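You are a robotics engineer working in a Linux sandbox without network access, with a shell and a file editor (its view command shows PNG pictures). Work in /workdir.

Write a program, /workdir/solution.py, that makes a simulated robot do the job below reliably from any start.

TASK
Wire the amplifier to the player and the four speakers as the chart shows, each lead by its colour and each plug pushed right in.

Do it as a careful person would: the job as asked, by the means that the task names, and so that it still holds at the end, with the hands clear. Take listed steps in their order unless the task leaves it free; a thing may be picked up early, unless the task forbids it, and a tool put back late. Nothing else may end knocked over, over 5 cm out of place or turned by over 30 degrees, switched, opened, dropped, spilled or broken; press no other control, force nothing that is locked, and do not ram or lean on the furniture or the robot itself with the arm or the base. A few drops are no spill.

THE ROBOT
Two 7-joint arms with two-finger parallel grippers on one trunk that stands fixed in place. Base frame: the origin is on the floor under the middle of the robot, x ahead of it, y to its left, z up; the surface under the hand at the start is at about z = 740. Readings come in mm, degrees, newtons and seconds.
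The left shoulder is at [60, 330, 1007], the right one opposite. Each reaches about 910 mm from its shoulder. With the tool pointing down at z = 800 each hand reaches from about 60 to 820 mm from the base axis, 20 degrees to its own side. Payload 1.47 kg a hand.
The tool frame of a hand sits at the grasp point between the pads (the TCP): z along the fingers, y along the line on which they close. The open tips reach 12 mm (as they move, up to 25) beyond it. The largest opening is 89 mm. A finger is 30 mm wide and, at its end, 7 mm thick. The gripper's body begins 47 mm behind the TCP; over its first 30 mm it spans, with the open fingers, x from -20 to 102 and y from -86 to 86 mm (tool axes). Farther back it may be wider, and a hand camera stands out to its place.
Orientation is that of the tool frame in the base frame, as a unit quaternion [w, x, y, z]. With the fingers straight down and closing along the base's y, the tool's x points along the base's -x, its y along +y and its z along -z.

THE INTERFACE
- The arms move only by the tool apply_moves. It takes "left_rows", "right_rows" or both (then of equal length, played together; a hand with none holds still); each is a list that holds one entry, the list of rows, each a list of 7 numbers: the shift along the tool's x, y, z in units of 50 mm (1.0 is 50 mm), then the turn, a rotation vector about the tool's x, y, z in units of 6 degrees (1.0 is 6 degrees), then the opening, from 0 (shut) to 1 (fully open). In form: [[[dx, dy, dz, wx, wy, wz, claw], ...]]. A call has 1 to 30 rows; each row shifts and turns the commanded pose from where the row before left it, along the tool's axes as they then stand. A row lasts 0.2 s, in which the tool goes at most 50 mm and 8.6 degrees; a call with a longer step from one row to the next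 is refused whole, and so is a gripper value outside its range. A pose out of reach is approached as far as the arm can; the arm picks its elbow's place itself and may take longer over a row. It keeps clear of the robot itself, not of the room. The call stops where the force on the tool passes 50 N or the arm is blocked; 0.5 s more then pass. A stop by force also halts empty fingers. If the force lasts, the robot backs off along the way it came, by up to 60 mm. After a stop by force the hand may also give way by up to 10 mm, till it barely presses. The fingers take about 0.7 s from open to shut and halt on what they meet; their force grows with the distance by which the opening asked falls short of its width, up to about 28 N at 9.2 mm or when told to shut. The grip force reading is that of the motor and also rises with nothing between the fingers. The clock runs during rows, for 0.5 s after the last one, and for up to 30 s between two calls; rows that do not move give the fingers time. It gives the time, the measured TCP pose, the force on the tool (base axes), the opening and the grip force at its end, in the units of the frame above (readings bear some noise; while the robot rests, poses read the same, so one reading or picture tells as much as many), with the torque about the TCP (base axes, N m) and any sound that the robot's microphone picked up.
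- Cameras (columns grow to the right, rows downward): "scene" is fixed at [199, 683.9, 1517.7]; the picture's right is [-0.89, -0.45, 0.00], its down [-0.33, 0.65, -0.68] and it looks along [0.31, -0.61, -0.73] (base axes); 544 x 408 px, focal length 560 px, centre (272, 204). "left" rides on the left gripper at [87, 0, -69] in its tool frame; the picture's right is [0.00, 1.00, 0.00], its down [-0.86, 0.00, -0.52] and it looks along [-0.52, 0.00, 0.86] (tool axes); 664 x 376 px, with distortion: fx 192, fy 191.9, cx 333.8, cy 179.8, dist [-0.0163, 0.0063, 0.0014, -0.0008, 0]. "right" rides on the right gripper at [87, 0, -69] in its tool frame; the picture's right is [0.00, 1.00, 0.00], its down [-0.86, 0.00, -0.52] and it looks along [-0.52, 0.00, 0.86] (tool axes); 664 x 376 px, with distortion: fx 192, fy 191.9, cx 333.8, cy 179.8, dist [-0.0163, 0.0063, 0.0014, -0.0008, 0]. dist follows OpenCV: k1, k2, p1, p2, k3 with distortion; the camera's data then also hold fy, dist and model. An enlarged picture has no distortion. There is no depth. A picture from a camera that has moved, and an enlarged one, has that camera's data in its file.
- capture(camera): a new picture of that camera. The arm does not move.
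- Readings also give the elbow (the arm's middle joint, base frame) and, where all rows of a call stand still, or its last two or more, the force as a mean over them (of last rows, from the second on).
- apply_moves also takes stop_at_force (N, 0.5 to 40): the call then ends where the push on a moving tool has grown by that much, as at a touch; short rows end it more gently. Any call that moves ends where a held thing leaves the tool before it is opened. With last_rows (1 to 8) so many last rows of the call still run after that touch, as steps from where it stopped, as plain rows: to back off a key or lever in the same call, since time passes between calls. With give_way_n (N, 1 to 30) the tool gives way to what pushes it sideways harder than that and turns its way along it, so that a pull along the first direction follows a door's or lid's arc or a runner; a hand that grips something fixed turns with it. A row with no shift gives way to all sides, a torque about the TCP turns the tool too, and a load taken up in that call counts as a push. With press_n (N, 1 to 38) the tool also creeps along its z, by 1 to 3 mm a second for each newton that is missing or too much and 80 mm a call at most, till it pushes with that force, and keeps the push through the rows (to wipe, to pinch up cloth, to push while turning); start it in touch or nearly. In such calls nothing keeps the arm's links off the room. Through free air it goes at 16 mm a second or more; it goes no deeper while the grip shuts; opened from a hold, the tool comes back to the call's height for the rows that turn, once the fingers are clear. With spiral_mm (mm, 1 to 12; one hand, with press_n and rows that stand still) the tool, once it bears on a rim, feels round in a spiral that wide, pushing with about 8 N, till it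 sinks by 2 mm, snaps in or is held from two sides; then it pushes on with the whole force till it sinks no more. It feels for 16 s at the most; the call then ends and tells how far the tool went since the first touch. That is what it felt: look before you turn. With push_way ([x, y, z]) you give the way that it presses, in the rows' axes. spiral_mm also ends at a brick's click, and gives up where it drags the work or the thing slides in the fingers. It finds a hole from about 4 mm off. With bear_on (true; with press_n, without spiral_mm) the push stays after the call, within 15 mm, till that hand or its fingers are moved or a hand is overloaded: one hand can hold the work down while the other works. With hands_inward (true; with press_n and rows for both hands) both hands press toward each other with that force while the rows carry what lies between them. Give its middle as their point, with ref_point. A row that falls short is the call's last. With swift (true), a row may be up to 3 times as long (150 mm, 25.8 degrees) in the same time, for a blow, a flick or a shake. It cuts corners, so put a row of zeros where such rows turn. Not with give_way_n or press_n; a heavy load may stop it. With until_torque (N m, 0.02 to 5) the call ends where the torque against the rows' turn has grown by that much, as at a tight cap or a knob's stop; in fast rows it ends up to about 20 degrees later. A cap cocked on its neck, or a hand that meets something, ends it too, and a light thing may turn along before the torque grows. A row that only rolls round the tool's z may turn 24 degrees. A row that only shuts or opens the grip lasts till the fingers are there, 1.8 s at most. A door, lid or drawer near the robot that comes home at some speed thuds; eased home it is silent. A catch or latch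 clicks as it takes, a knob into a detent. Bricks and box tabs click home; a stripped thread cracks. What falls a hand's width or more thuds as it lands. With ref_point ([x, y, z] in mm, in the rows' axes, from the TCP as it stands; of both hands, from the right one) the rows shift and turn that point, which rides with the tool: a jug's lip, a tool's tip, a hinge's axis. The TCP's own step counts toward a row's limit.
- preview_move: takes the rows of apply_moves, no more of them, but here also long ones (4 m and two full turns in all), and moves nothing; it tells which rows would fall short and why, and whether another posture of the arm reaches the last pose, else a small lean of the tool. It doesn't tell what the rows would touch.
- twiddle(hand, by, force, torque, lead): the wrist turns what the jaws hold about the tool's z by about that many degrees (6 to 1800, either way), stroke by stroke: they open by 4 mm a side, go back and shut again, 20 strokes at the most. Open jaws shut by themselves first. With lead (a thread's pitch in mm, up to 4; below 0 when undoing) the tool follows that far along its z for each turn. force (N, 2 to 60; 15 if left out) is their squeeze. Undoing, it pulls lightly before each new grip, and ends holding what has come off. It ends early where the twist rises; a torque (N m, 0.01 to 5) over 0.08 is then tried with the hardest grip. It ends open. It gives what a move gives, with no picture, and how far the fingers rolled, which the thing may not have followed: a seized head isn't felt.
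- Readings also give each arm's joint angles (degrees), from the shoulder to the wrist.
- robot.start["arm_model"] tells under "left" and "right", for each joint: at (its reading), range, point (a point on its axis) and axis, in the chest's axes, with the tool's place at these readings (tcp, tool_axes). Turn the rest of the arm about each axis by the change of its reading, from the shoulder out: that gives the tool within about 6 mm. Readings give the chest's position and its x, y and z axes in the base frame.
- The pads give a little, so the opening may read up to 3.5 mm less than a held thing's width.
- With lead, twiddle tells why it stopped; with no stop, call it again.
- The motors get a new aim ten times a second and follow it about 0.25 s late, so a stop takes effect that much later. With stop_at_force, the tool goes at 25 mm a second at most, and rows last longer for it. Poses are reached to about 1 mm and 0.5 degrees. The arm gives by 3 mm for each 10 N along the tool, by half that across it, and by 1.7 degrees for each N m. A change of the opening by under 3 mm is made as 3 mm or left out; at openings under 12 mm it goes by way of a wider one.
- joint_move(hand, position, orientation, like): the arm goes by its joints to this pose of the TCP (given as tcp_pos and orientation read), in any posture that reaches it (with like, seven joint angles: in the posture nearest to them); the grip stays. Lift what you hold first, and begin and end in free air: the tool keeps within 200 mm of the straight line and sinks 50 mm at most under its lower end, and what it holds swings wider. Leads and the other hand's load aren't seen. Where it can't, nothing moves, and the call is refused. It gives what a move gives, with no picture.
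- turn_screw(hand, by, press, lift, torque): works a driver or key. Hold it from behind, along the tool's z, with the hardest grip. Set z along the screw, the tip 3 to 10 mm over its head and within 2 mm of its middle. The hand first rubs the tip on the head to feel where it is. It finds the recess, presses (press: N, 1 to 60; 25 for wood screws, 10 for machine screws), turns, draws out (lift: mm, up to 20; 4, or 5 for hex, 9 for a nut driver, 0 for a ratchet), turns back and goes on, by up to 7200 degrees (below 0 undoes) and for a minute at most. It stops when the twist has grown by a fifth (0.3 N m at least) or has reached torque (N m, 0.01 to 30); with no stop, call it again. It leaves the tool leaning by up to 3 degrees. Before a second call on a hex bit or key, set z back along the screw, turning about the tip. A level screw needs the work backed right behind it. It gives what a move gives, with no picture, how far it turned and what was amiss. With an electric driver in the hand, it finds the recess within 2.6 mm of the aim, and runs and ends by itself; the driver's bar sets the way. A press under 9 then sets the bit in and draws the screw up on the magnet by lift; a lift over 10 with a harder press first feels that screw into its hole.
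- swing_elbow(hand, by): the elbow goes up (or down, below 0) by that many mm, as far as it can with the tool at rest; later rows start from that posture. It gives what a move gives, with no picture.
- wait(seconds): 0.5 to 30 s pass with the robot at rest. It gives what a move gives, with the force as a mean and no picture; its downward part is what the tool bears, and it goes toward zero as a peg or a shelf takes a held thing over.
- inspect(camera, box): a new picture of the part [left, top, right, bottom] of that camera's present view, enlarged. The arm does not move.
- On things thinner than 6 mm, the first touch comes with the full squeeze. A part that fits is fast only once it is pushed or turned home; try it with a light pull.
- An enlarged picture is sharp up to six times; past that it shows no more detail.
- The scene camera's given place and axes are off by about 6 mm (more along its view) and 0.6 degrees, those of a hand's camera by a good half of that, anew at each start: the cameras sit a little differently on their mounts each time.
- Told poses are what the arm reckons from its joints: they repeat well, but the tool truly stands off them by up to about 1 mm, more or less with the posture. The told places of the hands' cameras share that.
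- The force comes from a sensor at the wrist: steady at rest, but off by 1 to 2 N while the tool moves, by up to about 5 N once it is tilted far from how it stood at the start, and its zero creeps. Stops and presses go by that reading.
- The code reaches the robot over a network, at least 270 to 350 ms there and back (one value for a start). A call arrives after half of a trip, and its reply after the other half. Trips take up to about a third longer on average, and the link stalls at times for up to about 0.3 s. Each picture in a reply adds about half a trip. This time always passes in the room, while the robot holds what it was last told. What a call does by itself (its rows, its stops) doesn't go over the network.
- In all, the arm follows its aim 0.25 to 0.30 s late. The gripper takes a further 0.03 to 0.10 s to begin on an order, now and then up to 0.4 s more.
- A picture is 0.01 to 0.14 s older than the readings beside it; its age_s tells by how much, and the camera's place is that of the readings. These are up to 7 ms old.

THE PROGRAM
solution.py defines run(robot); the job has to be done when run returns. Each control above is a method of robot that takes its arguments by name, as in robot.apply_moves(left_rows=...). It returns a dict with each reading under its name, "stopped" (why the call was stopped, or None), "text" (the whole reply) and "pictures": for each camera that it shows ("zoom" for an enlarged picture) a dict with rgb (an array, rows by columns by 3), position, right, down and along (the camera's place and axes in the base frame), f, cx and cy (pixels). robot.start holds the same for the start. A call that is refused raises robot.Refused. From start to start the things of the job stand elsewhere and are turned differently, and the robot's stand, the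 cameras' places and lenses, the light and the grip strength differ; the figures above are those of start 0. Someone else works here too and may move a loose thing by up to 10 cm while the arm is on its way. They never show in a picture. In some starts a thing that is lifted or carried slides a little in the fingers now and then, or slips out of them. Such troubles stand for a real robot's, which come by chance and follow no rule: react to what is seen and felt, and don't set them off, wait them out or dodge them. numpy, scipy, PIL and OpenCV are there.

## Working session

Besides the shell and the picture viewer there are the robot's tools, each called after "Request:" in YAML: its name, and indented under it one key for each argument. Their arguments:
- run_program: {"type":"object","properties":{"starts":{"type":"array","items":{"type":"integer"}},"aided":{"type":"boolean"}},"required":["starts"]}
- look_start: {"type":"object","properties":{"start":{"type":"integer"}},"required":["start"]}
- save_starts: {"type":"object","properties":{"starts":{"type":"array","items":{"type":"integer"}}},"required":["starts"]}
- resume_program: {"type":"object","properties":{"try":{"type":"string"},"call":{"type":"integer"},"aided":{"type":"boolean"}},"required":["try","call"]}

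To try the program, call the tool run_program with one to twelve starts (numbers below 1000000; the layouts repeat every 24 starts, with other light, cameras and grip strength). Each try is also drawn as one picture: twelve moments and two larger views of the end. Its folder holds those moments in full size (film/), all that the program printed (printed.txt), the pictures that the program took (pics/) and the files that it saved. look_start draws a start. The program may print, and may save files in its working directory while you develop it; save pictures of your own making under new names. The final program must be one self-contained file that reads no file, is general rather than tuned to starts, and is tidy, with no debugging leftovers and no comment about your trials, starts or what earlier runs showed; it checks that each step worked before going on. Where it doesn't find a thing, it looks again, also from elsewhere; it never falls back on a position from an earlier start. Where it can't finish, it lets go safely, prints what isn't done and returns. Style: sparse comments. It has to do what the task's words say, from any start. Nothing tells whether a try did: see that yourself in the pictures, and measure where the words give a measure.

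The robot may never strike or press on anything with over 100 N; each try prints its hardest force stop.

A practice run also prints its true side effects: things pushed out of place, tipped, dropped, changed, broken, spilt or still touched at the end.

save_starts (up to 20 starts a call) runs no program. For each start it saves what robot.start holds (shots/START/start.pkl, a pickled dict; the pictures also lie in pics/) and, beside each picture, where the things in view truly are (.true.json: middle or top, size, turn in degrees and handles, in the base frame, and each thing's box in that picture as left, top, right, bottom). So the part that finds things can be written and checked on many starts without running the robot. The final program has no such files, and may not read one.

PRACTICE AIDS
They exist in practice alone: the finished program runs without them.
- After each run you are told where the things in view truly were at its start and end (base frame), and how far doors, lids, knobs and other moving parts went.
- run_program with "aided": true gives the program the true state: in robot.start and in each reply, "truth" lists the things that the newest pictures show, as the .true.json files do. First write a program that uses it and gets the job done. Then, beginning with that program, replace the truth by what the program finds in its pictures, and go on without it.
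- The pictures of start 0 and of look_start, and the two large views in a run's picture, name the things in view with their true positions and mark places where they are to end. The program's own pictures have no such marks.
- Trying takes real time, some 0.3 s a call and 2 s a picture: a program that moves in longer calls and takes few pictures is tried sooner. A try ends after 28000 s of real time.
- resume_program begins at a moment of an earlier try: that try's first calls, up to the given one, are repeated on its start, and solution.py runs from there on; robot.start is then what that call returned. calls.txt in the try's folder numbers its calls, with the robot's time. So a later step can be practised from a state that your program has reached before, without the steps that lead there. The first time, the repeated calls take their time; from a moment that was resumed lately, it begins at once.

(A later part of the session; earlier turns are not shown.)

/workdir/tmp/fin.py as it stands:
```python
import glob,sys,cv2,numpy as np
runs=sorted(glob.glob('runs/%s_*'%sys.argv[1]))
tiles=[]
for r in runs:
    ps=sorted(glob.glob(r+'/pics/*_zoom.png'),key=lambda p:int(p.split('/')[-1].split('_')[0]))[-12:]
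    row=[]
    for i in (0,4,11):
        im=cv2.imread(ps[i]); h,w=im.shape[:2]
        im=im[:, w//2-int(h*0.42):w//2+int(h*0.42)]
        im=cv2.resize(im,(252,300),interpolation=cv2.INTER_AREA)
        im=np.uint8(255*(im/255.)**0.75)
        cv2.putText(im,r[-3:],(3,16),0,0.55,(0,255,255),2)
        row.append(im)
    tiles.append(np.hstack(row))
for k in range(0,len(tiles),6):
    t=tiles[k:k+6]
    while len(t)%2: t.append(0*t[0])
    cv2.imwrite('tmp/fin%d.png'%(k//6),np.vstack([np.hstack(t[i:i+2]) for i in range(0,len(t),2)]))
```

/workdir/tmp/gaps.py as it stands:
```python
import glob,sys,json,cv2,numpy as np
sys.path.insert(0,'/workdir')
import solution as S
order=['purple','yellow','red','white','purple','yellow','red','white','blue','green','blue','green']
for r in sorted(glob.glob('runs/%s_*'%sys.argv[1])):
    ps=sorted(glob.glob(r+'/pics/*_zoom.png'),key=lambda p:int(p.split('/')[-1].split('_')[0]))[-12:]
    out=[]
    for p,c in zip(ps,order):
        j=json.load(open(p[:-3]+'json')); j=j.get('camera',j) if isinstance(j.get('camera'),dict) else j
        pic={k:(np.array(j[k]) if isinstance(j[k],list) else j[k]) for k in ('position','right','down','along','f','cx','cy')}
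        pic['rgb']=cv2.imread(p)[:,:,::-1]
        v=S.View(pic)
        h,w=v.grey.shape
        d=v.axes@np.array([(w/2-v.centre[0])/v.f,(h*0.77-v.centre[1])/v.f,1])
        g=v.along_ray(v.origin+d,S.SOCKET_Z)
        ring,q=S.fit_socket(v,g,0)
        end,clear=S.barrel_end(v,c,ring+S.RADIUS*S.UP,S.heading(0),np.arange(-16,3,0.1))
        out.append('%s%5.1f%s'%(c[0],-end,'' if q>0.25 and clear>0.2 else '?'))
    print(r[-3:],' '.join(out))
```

Request:
run_program:
  starts: [163,164,165,166,167,168,169,170,171,172,173,174]

```text
start 163: the program ran to its end; ended at 1369 s after 632 calls; force stops 0; side effects: none; picture: runs/047_start163/film.png
truly, at the start (base frame, mm): white audio lead middle [433.0, 240.0, 743.0]; white jack plug middle [453.0, 142.0, 746.0], turned -179.0 degrees; white jack plug middle [417.0, 142.0, 746.0], turned -179.0 degrees; red audio lead middle [533.0, -60.0, 743.0]; red jack plug middle [529.0, 42.0, 746.0], turned 30.0 degrees; red jack plug middle [498.0, 24.0, 746.0], turned -150.0 degrees; green audio lead middle [320.0, 242.0, 743.0]; green jack plug middle [369.0, 156.0, 746.0], turned -161.0 degrees; green jack plug middle [335.0, 144.0, 746.0], turned -161.0 degrees; blue audio lead middle [536.0, 305.0, 743.0]; blue jack plug middle [540.0, 207.0, 746.0], turned 173.0 degrees; blue jack plug middle [504.0, 212.0, 746.0], turned 173.0 degrees; yellow audio lead middle [420.0, -150.0, 745.0]; yellow jack plug middle [441.0, -41.0, 746.0], turned -3.0 degrees; yellow jack plug middle [412.0, -37.0, 746.0], turned -6.0 degrees; purple audio lead middle [406.0, -54.0, 742.0]
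truly, at the end (base frame, mm): white audio lead middle [496.0, 56.0, 769.0]; white jack plug middle [574.0, 159.0, 785.0], turned -132.0 degrees; white jack plug middle [574.0, -47.0, 785.0], turned -92.0 degrees; red audio lead middle [513.0, 11.0, 770.0]; red jack plug middle [574.0, 117.0, 785.0], turned -89.0 degrees; red jack plug middle [574.0, -91.0, 785.0], turned 88.0 degrees; green audio lead middle [492.0, 335.0, 765.0]; green jack plug middle [574.0, 423.0, 785.0], turned -111.0 degrees; green jack plug middle [574.0, 243.0, 785.0], turned -92.0 degrees; blue audio lead middle [495.0, 268.0, 768.0]; blue jack plug middle [574.0, 201.0, 785.0], turned -91.0 degrees; blue jack plug middle [574.0, 335.0, 785.0], turned -90.0 degrees; yellow audio lead middle [512.0, -57.0, 772.0]; yellow jack plug middle [574.0, 75.0, 785.0], turned -86.0 degrees; yellow jack plug middle [574.0, -187.0, 785.0], turned -83.0 degrees; purple audio lead middle [488.0, -121.0, 765.0]

start 164: the program ran to its end; ended at 1222 s after 582 calls; force stops 0; side effects: none; picture: runs/047_start164/film.png
truly, at the start (base frame, mm): white audio lead middle [336.0, 309.0, 743.0]; white jack plug middle [388.0, 224.0, 746.0], turned -159.0 degrees; white jack plug middle [354.0, 211.0, 746.0], turned -159.0 degrees; red audio lead middle [455.0, -44.0, 743.0]; red jack plug middle [471.0, 55.0, 746.0], turned 1.0 degrees; red jack plug middle [435.0, 54.0, 746.0], turned -178.0 degrees; green audio lead middle [303.0, 207.0, 743.0]; green jack plug middle [341.0, 115.0, 746.0], turned -168.0 degrees; green jack plug middle [305.0, 108.0, 746.0], turned -168.0 degrees; blue audio lead middle [463.0, 272.0, 743.0]; blue jack plug middle [474.0, 175.0,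 746.0], turned 177.0 degrees; blue jack plug middle [438.0, 177.0, 746.0], turned 177.0 degrees; yellow audio lead middle [380.0, -124.0, 742.0]; yellow jack plug middle [398.0, -13.0, 746.0], turned -1.0 degrees; yellow jack plug middle [362.0, -13.0, 746.0], turned -179.0 degrees; purple audio lead middle [267.0, -141.0, 742.0]
truly, at the end (base frame, mm): white audio lead middle [454.0, 67.0, 769.0]; white jack plug middle [524.0, -32.0, 785.0], turned -90.0 degrees; white jack plug middle [524.0, 165.0, 785.0], turned -90.0 degrees; red audio lead middle [445.0, 19.0, 768.0]; red jack plug middle [524.0, -76.0, 785.0], turned 84.0 degrees; red jack plug middle [524.0, 123.0, 785.0], turned -90.0 degrees; green audio lead middle [439.0, 336.0, 769.0]; green jack plug middle [524.0, 420.0, 785.0], turned -94.0 degrees; green jack plug middle [524.0, 250.0, 785.0], turned -92.0 degrees; blue audio lead middle [433.0, 265.0, 764.0]; blue jack plug middle [523.0, 324.0, 785.0], turned 93.0 degrees; blue jack plug middle [524.0, 208.0, 785.0], turned -91.0 degrees; yellow audio lead middle [437.0, -41.0, 766.0]; yellow jack plug middle [524.0, -165.0, 785.0], turned 89.0 degrees; yellow jack plug middle [524.0, 81.0, 785.0], turned -88.0 degrees; purple audio lead middle [437.0, -115.0, 768.0]

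start 165: the program ran to its end; ended at 1439 s after 665 calls; force stops 0; side effects: none; picture: runs/047_start165/film.png
truly, at the start (base frame, mm): white audio lead middle [357.0, 192.0, 743.0]; white jack plug middle [348.0, 92.0, 746.0], turned 161.0 degrees; white jack plug middle [314.0, 103.0, 746.0], turned 162.0 degrees; red audio lead middle [396.0, -64.0, 743.0]; red jack plug middle [424.0, 33.0, 746.0], turned -6.0 degrees; red jack plug middle [388.0, 36.0, 746.0], turned 175.0 degrees; green audio lead middle [272.0, 323.0, 743.0]; green jack plug middle [271.0, 224.0, 746.0], turned 169.0 degrees; green jack plug middle [235.0, 232.0, 746.0], turned 169.0 degrees; blue audio lead middle [441.0, 334.0, 743.0]; blue jack plug middle [430.0, 234.0, 746.0], turned 157.0 degrees; blue jack plug middle [397.0, 248.0, 746.0], turned -24.0 degrees; yellow audio lead middle [336.0, -100.0, 742.0]; yellow jack plug middle [350.0, 12.0, 746.0], turned 1.0 degrees; yellow jack plug middle [314.0, 11.0, 746.0], turned 2.0 degrees; purple audio lead middle [283.0, -144.0, 742.0]
truly, at the end (base frame, mm): white audio lead middle [394.0, 55.0, 772.0]; white jack plug middle [474.0, 157.0, 785.0], turned 95.0 degrees; white jack plug middle [474.0, -47.0, 785.0], turned -93.0 degrees; red audio lead middle [397.0, 9.0, 767.0]; red jack plug middle [474.0, -91.0, 785.0], turned -88.0 degrees; red jack plug middle [474.0, 115.0, 785.0], turned -90.0 degrees; green audio lead middle [394.0, 337.0, 766.0]; green jack plug middle [474.0, 431.0, 785.0], turned 100.0 degrees; green jack plug middle [474.0, 242.0, 785.0], turned -92.0 degrees; blue audio lead middle [400.0, 266.0, 768.0]; blue jack plug middle [474.0, 200.0, 785.0], turned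 89.0 degrees; blue jack plug middle [474.0, 332.0, 785.0], turned 90.0 degrees; yellow audio lead middle [392.0, -59.0, 770.0]; yellow jack plug middle [474.0, -186.0, 785.0], turned -90.0 degrees; yellow jack plug middle [474.0, 73.0, 785.0], turned -90.0 degrees; purple audio lead middle [385.0, -122.0, 770.0]

start 166: the program ran to its end; ended at 1326 s after 616 calls; force stops 0; side effects: none; picture: runs/047_start166/film.png
truly, at the start (base frame, mm): white audio lead middle [431.0, 200.0, 743.0]; white jack plug middle [449.0, 102.0, 746.0], turned 180.0 degrees; white jack plug middle [413.0, 103.0, 746.0], turned 180.0 degrees; red audio lead middle [532.0, -151.0, 743.0]; red jack plug middle [531.0, -51.0, 746.0], turned 11.0 degrees; red jack plug middle [495.0, -58.0, 746.0], turned -168.0 degrees; green audio lead middle [351.0, 302.0, 743.0]; green jack plug middle [363.0, 204.0, 746.0], turned 176.0 degrees; green jack plug middle [327.0, 206.0, 746.0], turned 176.0 degrees; blue audio lead middle [542.0, 171.0, 743.0]; blue jack plug middle [532.0, 72.0, 746.0], turned 158.0 degrees; blue jack plug middle [498.0, 85.0, 746.0], turned -23.0 degrees; yellow audio lead middle [395.0, -3.0, 742.0]; yellow jack plug middle [369.0, 107.0, 746.0], turned 22.0 degrees; yellow jack plug middle [336.0, 93.0, 746.0], turned -157.0 degrees; purple audio lead middle [392.0, -220.0, 742.0]
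truly, at the end (base frame, mm): white audio lead middle [498.0, 62.0, 774.0]; white jack plug middle [574.0, 171.0, 785.0], turned 95.0 degrees; white jack plug middle [574.0, -47.0, 785.0], turned -91.0 degrees; red audio lead middle [509.0, 18.0, 770.0]; red jack plug middle [574.0, 130.0, 785.0], turned -89.0 degrees; red jack plug middle [574.0, -91.0, 785.0], turned -90.0 degrees; green audio lead middle [489.0, 341.0, 769.0]; green jack plug middle [574.0, 425.0, 785.0], turned 94.0 degrees; green jack plug middle [574.0, 256.0, 785.0], turned -91.0 degrees; blue audio lead middle [485.0, 273.0, 764.0]; blue jack plug middle [574.0, 336.0, 785.0], turned -90.0 degrees; blue jack plug middle [574.0, 214.0, 785.0], turned -91.0 degrees; yellow audio lead middle [494.0, -46.0, 765.0]; yellow jack plug middle [574.0, -180.0, 785.0], turned 88.0 degrees; yellow jack plug middle [574.0, 88.0, 785.0], turned -89.0 degrees; purple audio lead middle [493.0, -114.0, 767.0]

start 167: the program ran to its end; ended at 1705 s after 782 calls; force stops 0; side effects: none; picture: runs/047_start167/film.png
truly, at the start (base frame, mm): white audio lead middle [439.0, 260.0, 743.0]; white jack plug middle [447.0, 161.0, 746.0], turned 175.0 degrees; white jack plug middle [411.0, 165.0, 746.0], turned 174.0 degrees; red audio lead middle [498.0, -103.0, 743.0]; red jack plug middle [529.0, -8.0, 746.0], turned -8.0 degrees; red jack plug middle [493.0, -3.0, 746.0], turned 172.0 degrees; green audio lead middle [377.0, 274.0, 743.0]; green jack plug middle [367.0, 175.0, 746.0], turned 164.0 degrees; green jack plug middle [333.0, 186.0, 746.0], turned 164.0 degrees; blue audio lead middle [506.0, 180.0, 743.0]; blue jack plug middle [543.0, 89.0, 746.0],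 turned -167.0 degrees; blue jack plug middle [508.0, 82.0, 746.0], turned -167.0 degrees; yellow audio lead middle [458.0, -24.0, 742.0]; yellow jack plug middle [464.0, 90.0, 746.0], turned 18.0 degrees; yellow jack plug middle [430.0, 79.0, 746.0], turned -162.0 degrees; purple audio lead middle [361.0, -171.0, 742.0]
truly, at the end (base frame, mm): white audio lead middle [497.0, 58.0, 770.0]; white jack plug middle [574.0, -47.0, 785.0], turned 88.0 degrees; white jack plug middle [574.0, 161.0, 785.0], turned 89.0 degrees; red audio lead middle [499.0, 13.0, 764.0]; red jack plug middle [574.0, -91.0, 785.0], turned 87.0 degrees; red jack plug middle [574.0, 120.0, 785.0], turned -89.0 degrees; green audio lead middle [491.0, 332.0, 765.0]; green jack plug middle [574.0, 416.0, 785.0], turned -98.0 degrees; green jack plug middle [574.0, 246.0, 785.0], turned -91.0 degrees; blue audio lead middle [531.0, 268.0, 780.0]; blue jack plug middle [574.0, 204.0, 785.0], turned -91.0 degrees; blue jack plug middle [574.0, 323.0, 785.0], turned -90.0 degrees; yellow audio lead middle [530.0, -82.0, 782.0]; yellow jack plug middle [574.0, -181.0, 785.0], turned -91.0 degrees; yellow jack plug middle [574.0, 77.0, 785.0], turned -78.0 degrees; purple audio lead middle [489.0, -119.0, 765.0]
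Setback: the right hand was held up
Setback: a finger landed on something

start 168: the program ran to its end; ended at 1117 s after 529 calls; force stops 0; side effects: none; picture: runs/047_start168/film.png
truly, at the start (base frame, mm): white audio lead middle [344.0, 271.0, 743.0]; white jack plug middle [361.0, 181.0, 746.0], turned 170.0 degrees; white jack plug middle [320.0, 167.0, 746.0], turned -2.0 degrees; red audio lead middle [380.0, -115.0, 743.0]; red jack plug middle [420.0, -23.0, 746.0], turned -14.0 degrees; red jack plug middle [385.0, -15.0, 746.0], turned 167.0 degrees; green audio lead middle [307.0, 281.0, 744.0]; green jack plug middle [279.0, 187.0, 746.0], turned 154.0 degrees; green jack plug middle [247.0, 203.0, 746.0], turned 152.0 degrees; blue audio lead middle [388.0, 181.0, 743.0]; blue jack plug middle [387.0, 84.0, 746.0], turned 171.0 degrees; blue jack plug middle [351.0, 89.0, 746.0], turned -9.0 degrees; yellow audio lead middle [261.0, 5.0, 744.0]; yellow jack plug middle [273.0, 114.0, 746.0], turned -177.0 degrees; yellow jack plug middle [237.0, 114.0, 746.0], turned -1.0 degrees; purple audio lead middle [292.0, -102.0, 742.0]
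truly, at the end (base frame, mm): white audio lead middle [394.0, 58.0, 768.0]; white jack plug middle [474.0, 157.0, 785.0], turned 126.0 degrees; white jack plug middle [474.0, -43.0, 785.0], turned -93.0 degrees; red audio lead middle [395.0, 13.0, 764.0]; red jack plug middle [474.0, -87.0, 785.0], turned -68.0 degrees; red jack plug middle [474.0, 115.0, 785.0], turned -89.0 degrees; green audio lead middle [391.0, 336.0, 780.0]; green jack plug middle [474.0, 431.0, 785.0], turned 91.0 degrees; green jack plug middle [474.0, 241.0, 785.0], turned -91.0 degrees; blue audio lead middle [387.0, 272.0, 769.0]; blue jack plug middle [474.0, 322.0, 785.0], turned -153.0 degrees; blue jack plug middle [474.0, 199.0, 785.0], turned -90.0 degrees; yellow audio lead middle [388.0, -55.0, 762.0]; yellow jack plug middle [474.0, -179.0, 785.0], turned 88.0 degrees; yellow jack plug middle [474.0, 73.0, 785.0], turned -89.0 degrees; purple audio lead middle [389.0, -125.0, 765.0]

start 169: the program ran to its end; ended at 1991 s after 879 calls; force stops 0; side effects: none; picture: runs/047_start169/film.png
truly, at the start (base frame, mm): white audio lead middle [308.0, 300.0, 744.0]; white jack plug middle [351.0, 211.0, 746.0], turned 16.0 degrees; white jack plug middle [325.0, 201.0, 746.0], turned -4.0 degrees; red audio lead middle [423.0, -34.0, 743.0]; red jack plug middle [437.0, 65.0, 746.0], turned 2.0 degrees; red jack plug middle [401.0, 63.0, 746.0], turned -177.0 degrees; green audio lead middle [309.0, 220.0, 743.0]; green jack plug middle [341.0, 128.0, 746.0], turned 6.0 degrees; green jack plug middle [305.0, 120.0, 746.0], turned 11.0 degrees; blue audio lead middle [430.0, 242.0, 743.0]; blue jack plug middle [435.0, 144.0, 746.0], turned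 173.0 degrees; blue jack plug middle [399.0, 149.0, 746.0], turned 173.0 degrees; yellow audio lead middle [304.0, -76.0, 745.0]; yellow jack plug middle [359.0, 27.0, 746.0], turned 159.0 degrees; yellow jack plug middle [328.0, 28.0, 746.0], turned 159.0 degrees; purple audio lead middle [266.0, -16.0, 742.0]
truly, at the end (base frame, mm): white audio lead middle [395.0, 56.0, 771.0]; white jack plug middle [474.0, 153.0, 785.0], turned -90.0 degrees; white jack plug middle [474.0, -46.0, 785.0], turned -91.0 degrees; red audio lead middle [405.0, 12.0, 772.0]; red jack plug middle [474.0, 111.0, 785.0], turned -90.0 degrees; red jack plug middle [474.0, -90.0, 785.0], turned -90.0 degrees; green audio lead middle [393.0, 334.0, 771.0]; green jack plug middle [474.0, 427.0, 785.0], turned -93.0 degrees; green jack plug middle [474.0, 237.0, 785.0], turned -91.0 degrees; blue audio lead middle [386.0, 264.0, 764.0]; blue jack plug middle [474.0, 329.0, 785.0], turned -90.0 degrees; blue jack plug middle [474.0, 195.0, 785.0], turned -91.0 degrees; yellow audio lead middle [396.0, -50.0, 769.0]; yellow jack plug middle [474.0, 69.0, 785.0], turned 90.0 degrees; yellow jack plug middle [474.0, -174.0, 785.0], turned 89.0 degrees; purple audio lead middle [384.0, -126.0, 773.0]

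start 170: the program ran to its end; ended at 1234 s after 592 calls; force stops 0; side effects: none; picture: runs/047_start170/film.png
truly, at the start (base frame, mm): white audio lead middle [369.0, 265.0, 743.0]; white jack plug middle [397.0, 169.0, 746.0], turned -174.0 degrees; white jack plug middle [361.0, 166.0, 746.0], turned -174.0 degrees; red audio lead middle [470.0, -68.0, 743.0]; red jack plug middle [500.0, 28.0, 746.0], turned -7.0 degrees; red jack plug middle [464.0, 32.0, 746.0], turned 174.0 degrees; green audio lead middle [298.0, 313.0, 743.0]; green jack plug middle [316.0, 216.0, 746.0], turned -180.0 degrees; green jack plug middle [280.0, 216.0, 746.0], turned -180.0 degrees; blue audio lead middle [413.0, 197.0, 743.0]; blue jack plug middle [448.0, 116.0, 746.0], turned -148.0 degrees; blue jack plug middle [418.0, 97.0, 746.0], turned 32.0 degrees; yellow audio lead middle [412.0, -114.0, 742.0]; yellow jack plug middle [425.0, -2.0, 746.0], turned 2.0 degrees; yellow jack plug middle [389.0, -4.0, 746.0], turned -177.0 degrees; purple audio lead middle [269.0, -87.0, 742.0]
truly, at the end (base frame, mm): white audio lead middle [447.0, 55.0, 769.0]; white jack plug middle [524.0, 159.0, 785.0], turned -100.0 degrees; white jack plug middle [524.0, -50.0, 785.0], turned -91.0 degrees; red audio lead middle [465.0, 12.0, 774.0]; red jack plug middle [524.0, -94.0, 785.0], turned 101.0 degrees; red jack plug middle [524.0, 117.0, 785.0], turned 92.0 degrees; green audio lead middle [442.0, 337.0, 769.0]; green jack plug middle [524.0, 429.0, 785.0], turned -92.0 degrees; green jack plug middle [524.0, 243.0, 785.0], turned -91.0 degrees; blue audio lead middle [439.0, 278.0, 765.0]; blue jack plug middle [524.0, 329.0, 785.0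], turned 127.0 degrees; blue jack plug middle [524.0, 201.0, 785.0], turned -92.0 degrees; yellow audio lead middle [442.0, -56.0, 765.0]; yellow jack plug middle [524.0, -185.0, 785.0], turned 65.0 degrees; yellow jack plug middle [524.0, 75.0, 785.0], turned -89.0 degrees; purple audio lead middle [438.0, -122.0, 766.0]

start 171: the program ran to its end; ended at 1192 s after 587 calls; force stops 0; side effects: none; picture: runs/047_start171/film.png
truly, at the start (base frame, mm): white audio lead middle [317.0, 182.0, 743.0]; white jack plug middle [348.0, 87.0, 746.0], turned -172.0 degrees; white jack plug middle [312.0, 83.0, 746.0], turned -172.0 degrees; red audio lead middle [366.0, -54.0, 744.0]; red jack plug middle [426.0, 19.0, 746.0], turned -20.0 degrees; red jack plug middle [396.0, 47.0, 746.0], turned -27.0 degrees; green audio lead middle [233.0, 221.0, 743.0]; green jack plug middle [255.0, 125.0, 746.0], turned -177.0 degrees; green jack plug middle [219.0, 123.0, 746.0], turned -177.0 degrees; blue audio lead middle [388.0, 285.0, 743.0]; blue jack plug middle [410.0, 189.0, 746.0], turned -176.0 degrees; blue jack plug middle [374.0, 188.0, 746.0], turned -176.0 degrees; yellow audio lead middle [338.0, -103.0, 743.0]; yellow jack plug middle [353.0, 9.0, 746.0], turned -42.0 degrees; yellow jack plug middle [319.0, 7.0, 746.0], turned 2.0 degrees; purple audio lead middle [269.0, -186.0, 742.0]
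truly, at the end (base frame, mm): white audio lead middle [395.0, 56.0, 766.0]; white jack plug middle [474.0, 154.0, 785.0], turned 100.0 degrees; white jack plug middle [474.0, -45.0, 785.0], turned -93.0 degrees; red audio lead middle [395.0, 9.0, 765.0]; red jack plug middle [474.0, -88.0, 785.0], turned -85.0 degrees; red jack plug middle [474.0, 113.0, 785.0], turned -89.0 degrees; green audio lead middle [391.0, 333.0, 770.0]; green jack plug middle [473.0, 425.0, 785.0], turned 98.0 degrees; green jack plug middle [474.0, 239.0, 785.0], turned -91.0 degrees; blue audio lead middle [385.0, 260.0, 764.0]; blue jack plug middle [474.0, 322.0, 785.0], turned 132.0 degrees; blue jack plug middle [474.0, 197.0, 785.0], turned -91.0 degrees; yellow audio lead middle [404.0, -57.0, 768.0]; yellow jack plug middle [474.0, 71.0, 785.0], turned 90.0 degrees; yellow jack plug middle [474.0, -180.0, 785.0], turned 89.0 degrees; purple audio lead middle [386.0, -123.0, 764.0]

start 172: the program ran to its end; ended at 2382 s after 1113 calls; force stops 0; side effects: none; picture: runs/047_start172/film.png
truly, at the start (base frame, mm): white audio lead middle [458.0, 347.0, 743.0]; white jack plug middle [443.0, 247.0, 746.0], turned 146.0 degrees; white jack plug middle [413.0, 267.0, 746.0], turned 147.0 degrees; red audio lead middle [487.0, -136.0, 743.0]; red jack plug middle [519.0, -41.0, 746.0], turned -9.0 degrees; red jack plug middle [484.0, -36.0, 746.0], turned 172.0 degrees; green audio lead middle [393.0, 297.0, 743.0]; green jack plug middle [382.0, 198.0, 746.0], turned 161.0 degrees; green jack plug middle [348.0, 210.0, 746.0], turned 160.0 degrees; blue audio lead middle [525.0, 179.0, 743.0]; blue jack plug middle [522.0, 80.0, 746.0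], turned 169.0 degrees; blue jack plug middle [487.0, 88.0, 746.0], turned 169.0 degrees; yellow audio lead middle [391.0, 7.0, 742.0]; yellow jack plug middle [421.0, 115.0, 746.0], turned -7.0 degrees; yellow jack plug middle [386.0, 119.0, 746.0], turned 174.0 degrees; purple audio lead middle [417.0, -89.0, 743.0]
truly, at the end (base frame, mm): white audio lead middle [510.0, 49.0, 770.0]; white jack plug middle [574.0, -48.0, 785.0], turned -91.0 degrees; white jack plug middle [574.0, 154.0, 785.0], turned -90.0 degrees; red audio lead middle [515.0, 20.0, 770.0]; red jack plug middle [574.0, -92.0, 785.0], turned 60.0 degrees; red jack plug middle [574.0, 112.0, 785.0], turned -89.0 degrees; green audio lead middle [490.0, 329.0, 771.0]; green jack plug middle [574.0, 420.0, 785.0], turned -120.0 degrees; green jack plug middle [573.0, 238.0, 785.0], turned -91.0 degrees; blue audio lead middle [487.0, 266.0, 765.0]; blue jack plug middle [574.0, 330.0, 785.0], turned -90.0 degrees; blue jack plug middle [574.0, 196.0, 785.0], turned -91.0 degrees; yellow audio lead middle [537.0, -68.0, 780.0]; yellow jack plug middle [574.0, -172.0, 785.0], turned -89.0 degrees; yellow jack plug middle [574.0, 70.0, 785.0], turned -89.0 degrees; purple audio lead middle [532.0, -121.0, 783.0]
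Setback: the white plug does not show as a loose one
Setback: the left hand was held up
Setback: the plug has shifted in the fingers

start 173: the program ran to its end; ended at 1406 s after 656 calls; force stops 0; side effects: none; picture: runs/047_start173/film.png
truly, at the start (base frame, mm): white audio lead middle [400.0, 264.0, 743.0]; white jack plug middle [407.0, 165.0, 746.0], turned 174.0 degrees; white jack plug middle [371.0, 169.0, 746.0], turned 174.0 degrees; red audio lead middle [442.0, -58.0, 744.0]; red jack plug middle [487.0, 32.0, 746.0], turned -17.0 degrees; red jack plug middle [452.0, 42.0, 746.0], turned -15.0 degrees; green audio lead middle [248.0, 293.0, 740.0]; green jack plug middle [320.0, 226.0, 746.0], turned -143.0 degrees; green jack plug middle [291.0, 204.0, 746.0], turned -142.0 degrees; blue audio lead middle [467.0, 291.0, 743.0]; blue jack plug middle [498.0, 197.0, 746.0], turned -171.0 degrees; blue jack plug middle [462.0, 192.0, 746.0], turned -171.0 degrees; yellow audio lead middle [395.0, -75.0, 743.0]; yellow jack plug middle [403.0, 36.0, 746.0], turned 2.0 degrees; yellow jack plug middle [369.0, 36.0, 746.0], turned 5.0 degrees; purple audio lead middle [254.0, -37.0, 740.0]
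truly, at the end (base frame, mm): white audio lead middle [446.0, 59.0, 768.0]; white jack plug middle [524.0, 160.0, 785.0], turned -92.0 degrees; white jack plug middle [524.0, -45.0, 785.0], turned -91.0 degrees; red audio lead middle [447.0, 14.0, 764.0]; red jack plug middle [524.0, -89.0, 785.0], turned -90.0 degrees; red jack plug middle [524.0, 118.0, 785.0], turned -89.0 degrees; green audio lead middle [441.0, 336.0, 767.0]; green jack plug middle [523.0, 425.0, 785.0], turned -90.0 degrees; green jack plug middle [524.0, 245.0, 785.0], turned -92.0 degrees; blue audio lead middle [441.0, 262.0, 771.0]; blue jack plug middle [524.0, 203.0, 785.0], turned -90.0 degrees; blue jack plug middle [524.0, 322.0, 785.0], turned -90.0 degrees; yellow audio lead middle [442.0, -54.0, 765.0]; yellow jack plug middle [524.0, -183.0, 785.0], turned -88.0 degrees; yellow jack plug middle [524.0, 76.0, 785.0], turned -89.0 degrees; purple audio lead middle [435.0, -116.0, 764.0]

start 174: the program ran to its end; ended at 1398 s after 649 calls; force stops 0; side effects: none; picture: runs/047_start174/film.png
truly, at the start (base frame, mm): white audio lead middle [327.0, 331.0, 743.0]; white jack plug middle [349.0, 234.0, 746.0], turned -178.0 degrees; white jack plug middle [313.0, 233.0, 746.0], turned -177.0 degrees; red audio lead middle [393.0, -138.0, 743.0]; red jack plug middle [433.0, -46.0, 746.0], turned -14.0 degrees; red jack plug middle [398.0, -38.0, 746.0], turned 167.0 degrees; green audio lead middle [280.0, 212.0, 743.0]; green jack plug middle [323.0, 123.0, 746.0], turned -165.0 degrees; green jack plug middle [288.0, 114.0, 746.0], turned -165.0 degrees; blue audio lead middle [375.0, 182.0, 743.0]; blue jack plug middle [417.0, 104.0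, 746.0], turned -143.0 degrees; blue jack plug middle [389.0, 83.0, 746.0], turned 37.0 degrees; yellow audio lead middle [334.0, -169.0, 742.0]; yellow jack plug middle [361.0, -60.0, 746.0], turned -5.0 degrees; yellow jack plug middle [325.0, -56.0, 746.0], turned 176.0 degrees; purple audio lead middle [265.0, -128.0, 742.0]
truly, at the end (base frame, mm): white audio lead middle [395.0, 56.0, 770.0]; white jack plug middle [474.0, 158.0, 785.0], turned -91.0 degrees; white jack plug middle [474.0, -46.0, 785.0], turned -91.0 degrees; red audio lead middle [397.0, 13.0, 768.0]; red jack plug middle [474.0, 116.0, 785.0], turned 91.0 degrees; red jack plug middle [474.0, -90.0, 785.0], turned -91.0 degrees; green audio lead middle [391.0, 335.0, 769.0]; green jack plug middle [474.0, 425.0, 785.0], turned 100.0 degrees; green jack plug middle [474.0, 242.0, 785.0], turned -92.0 degrees; blue audio lead middle [388.0, 277.0, 764.0]; blue jack plug middle [474.0, 330.0, 785.0], turned 133.0 degrees; blue jack plug middle [474.0, 200.0, 785.0], turned -91.0 degrees; yellow audio lead middle [389.0, -52.0, 764.0]; yellow jack plug middle [474.0, -176.0, 785.0], turned 77.0 degrees; yellow jack plug middle [474.0, 74.0, 785.0], turned -89.0 degrees; purple audio lead middle [385.0, -119.0, 765.0]
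```

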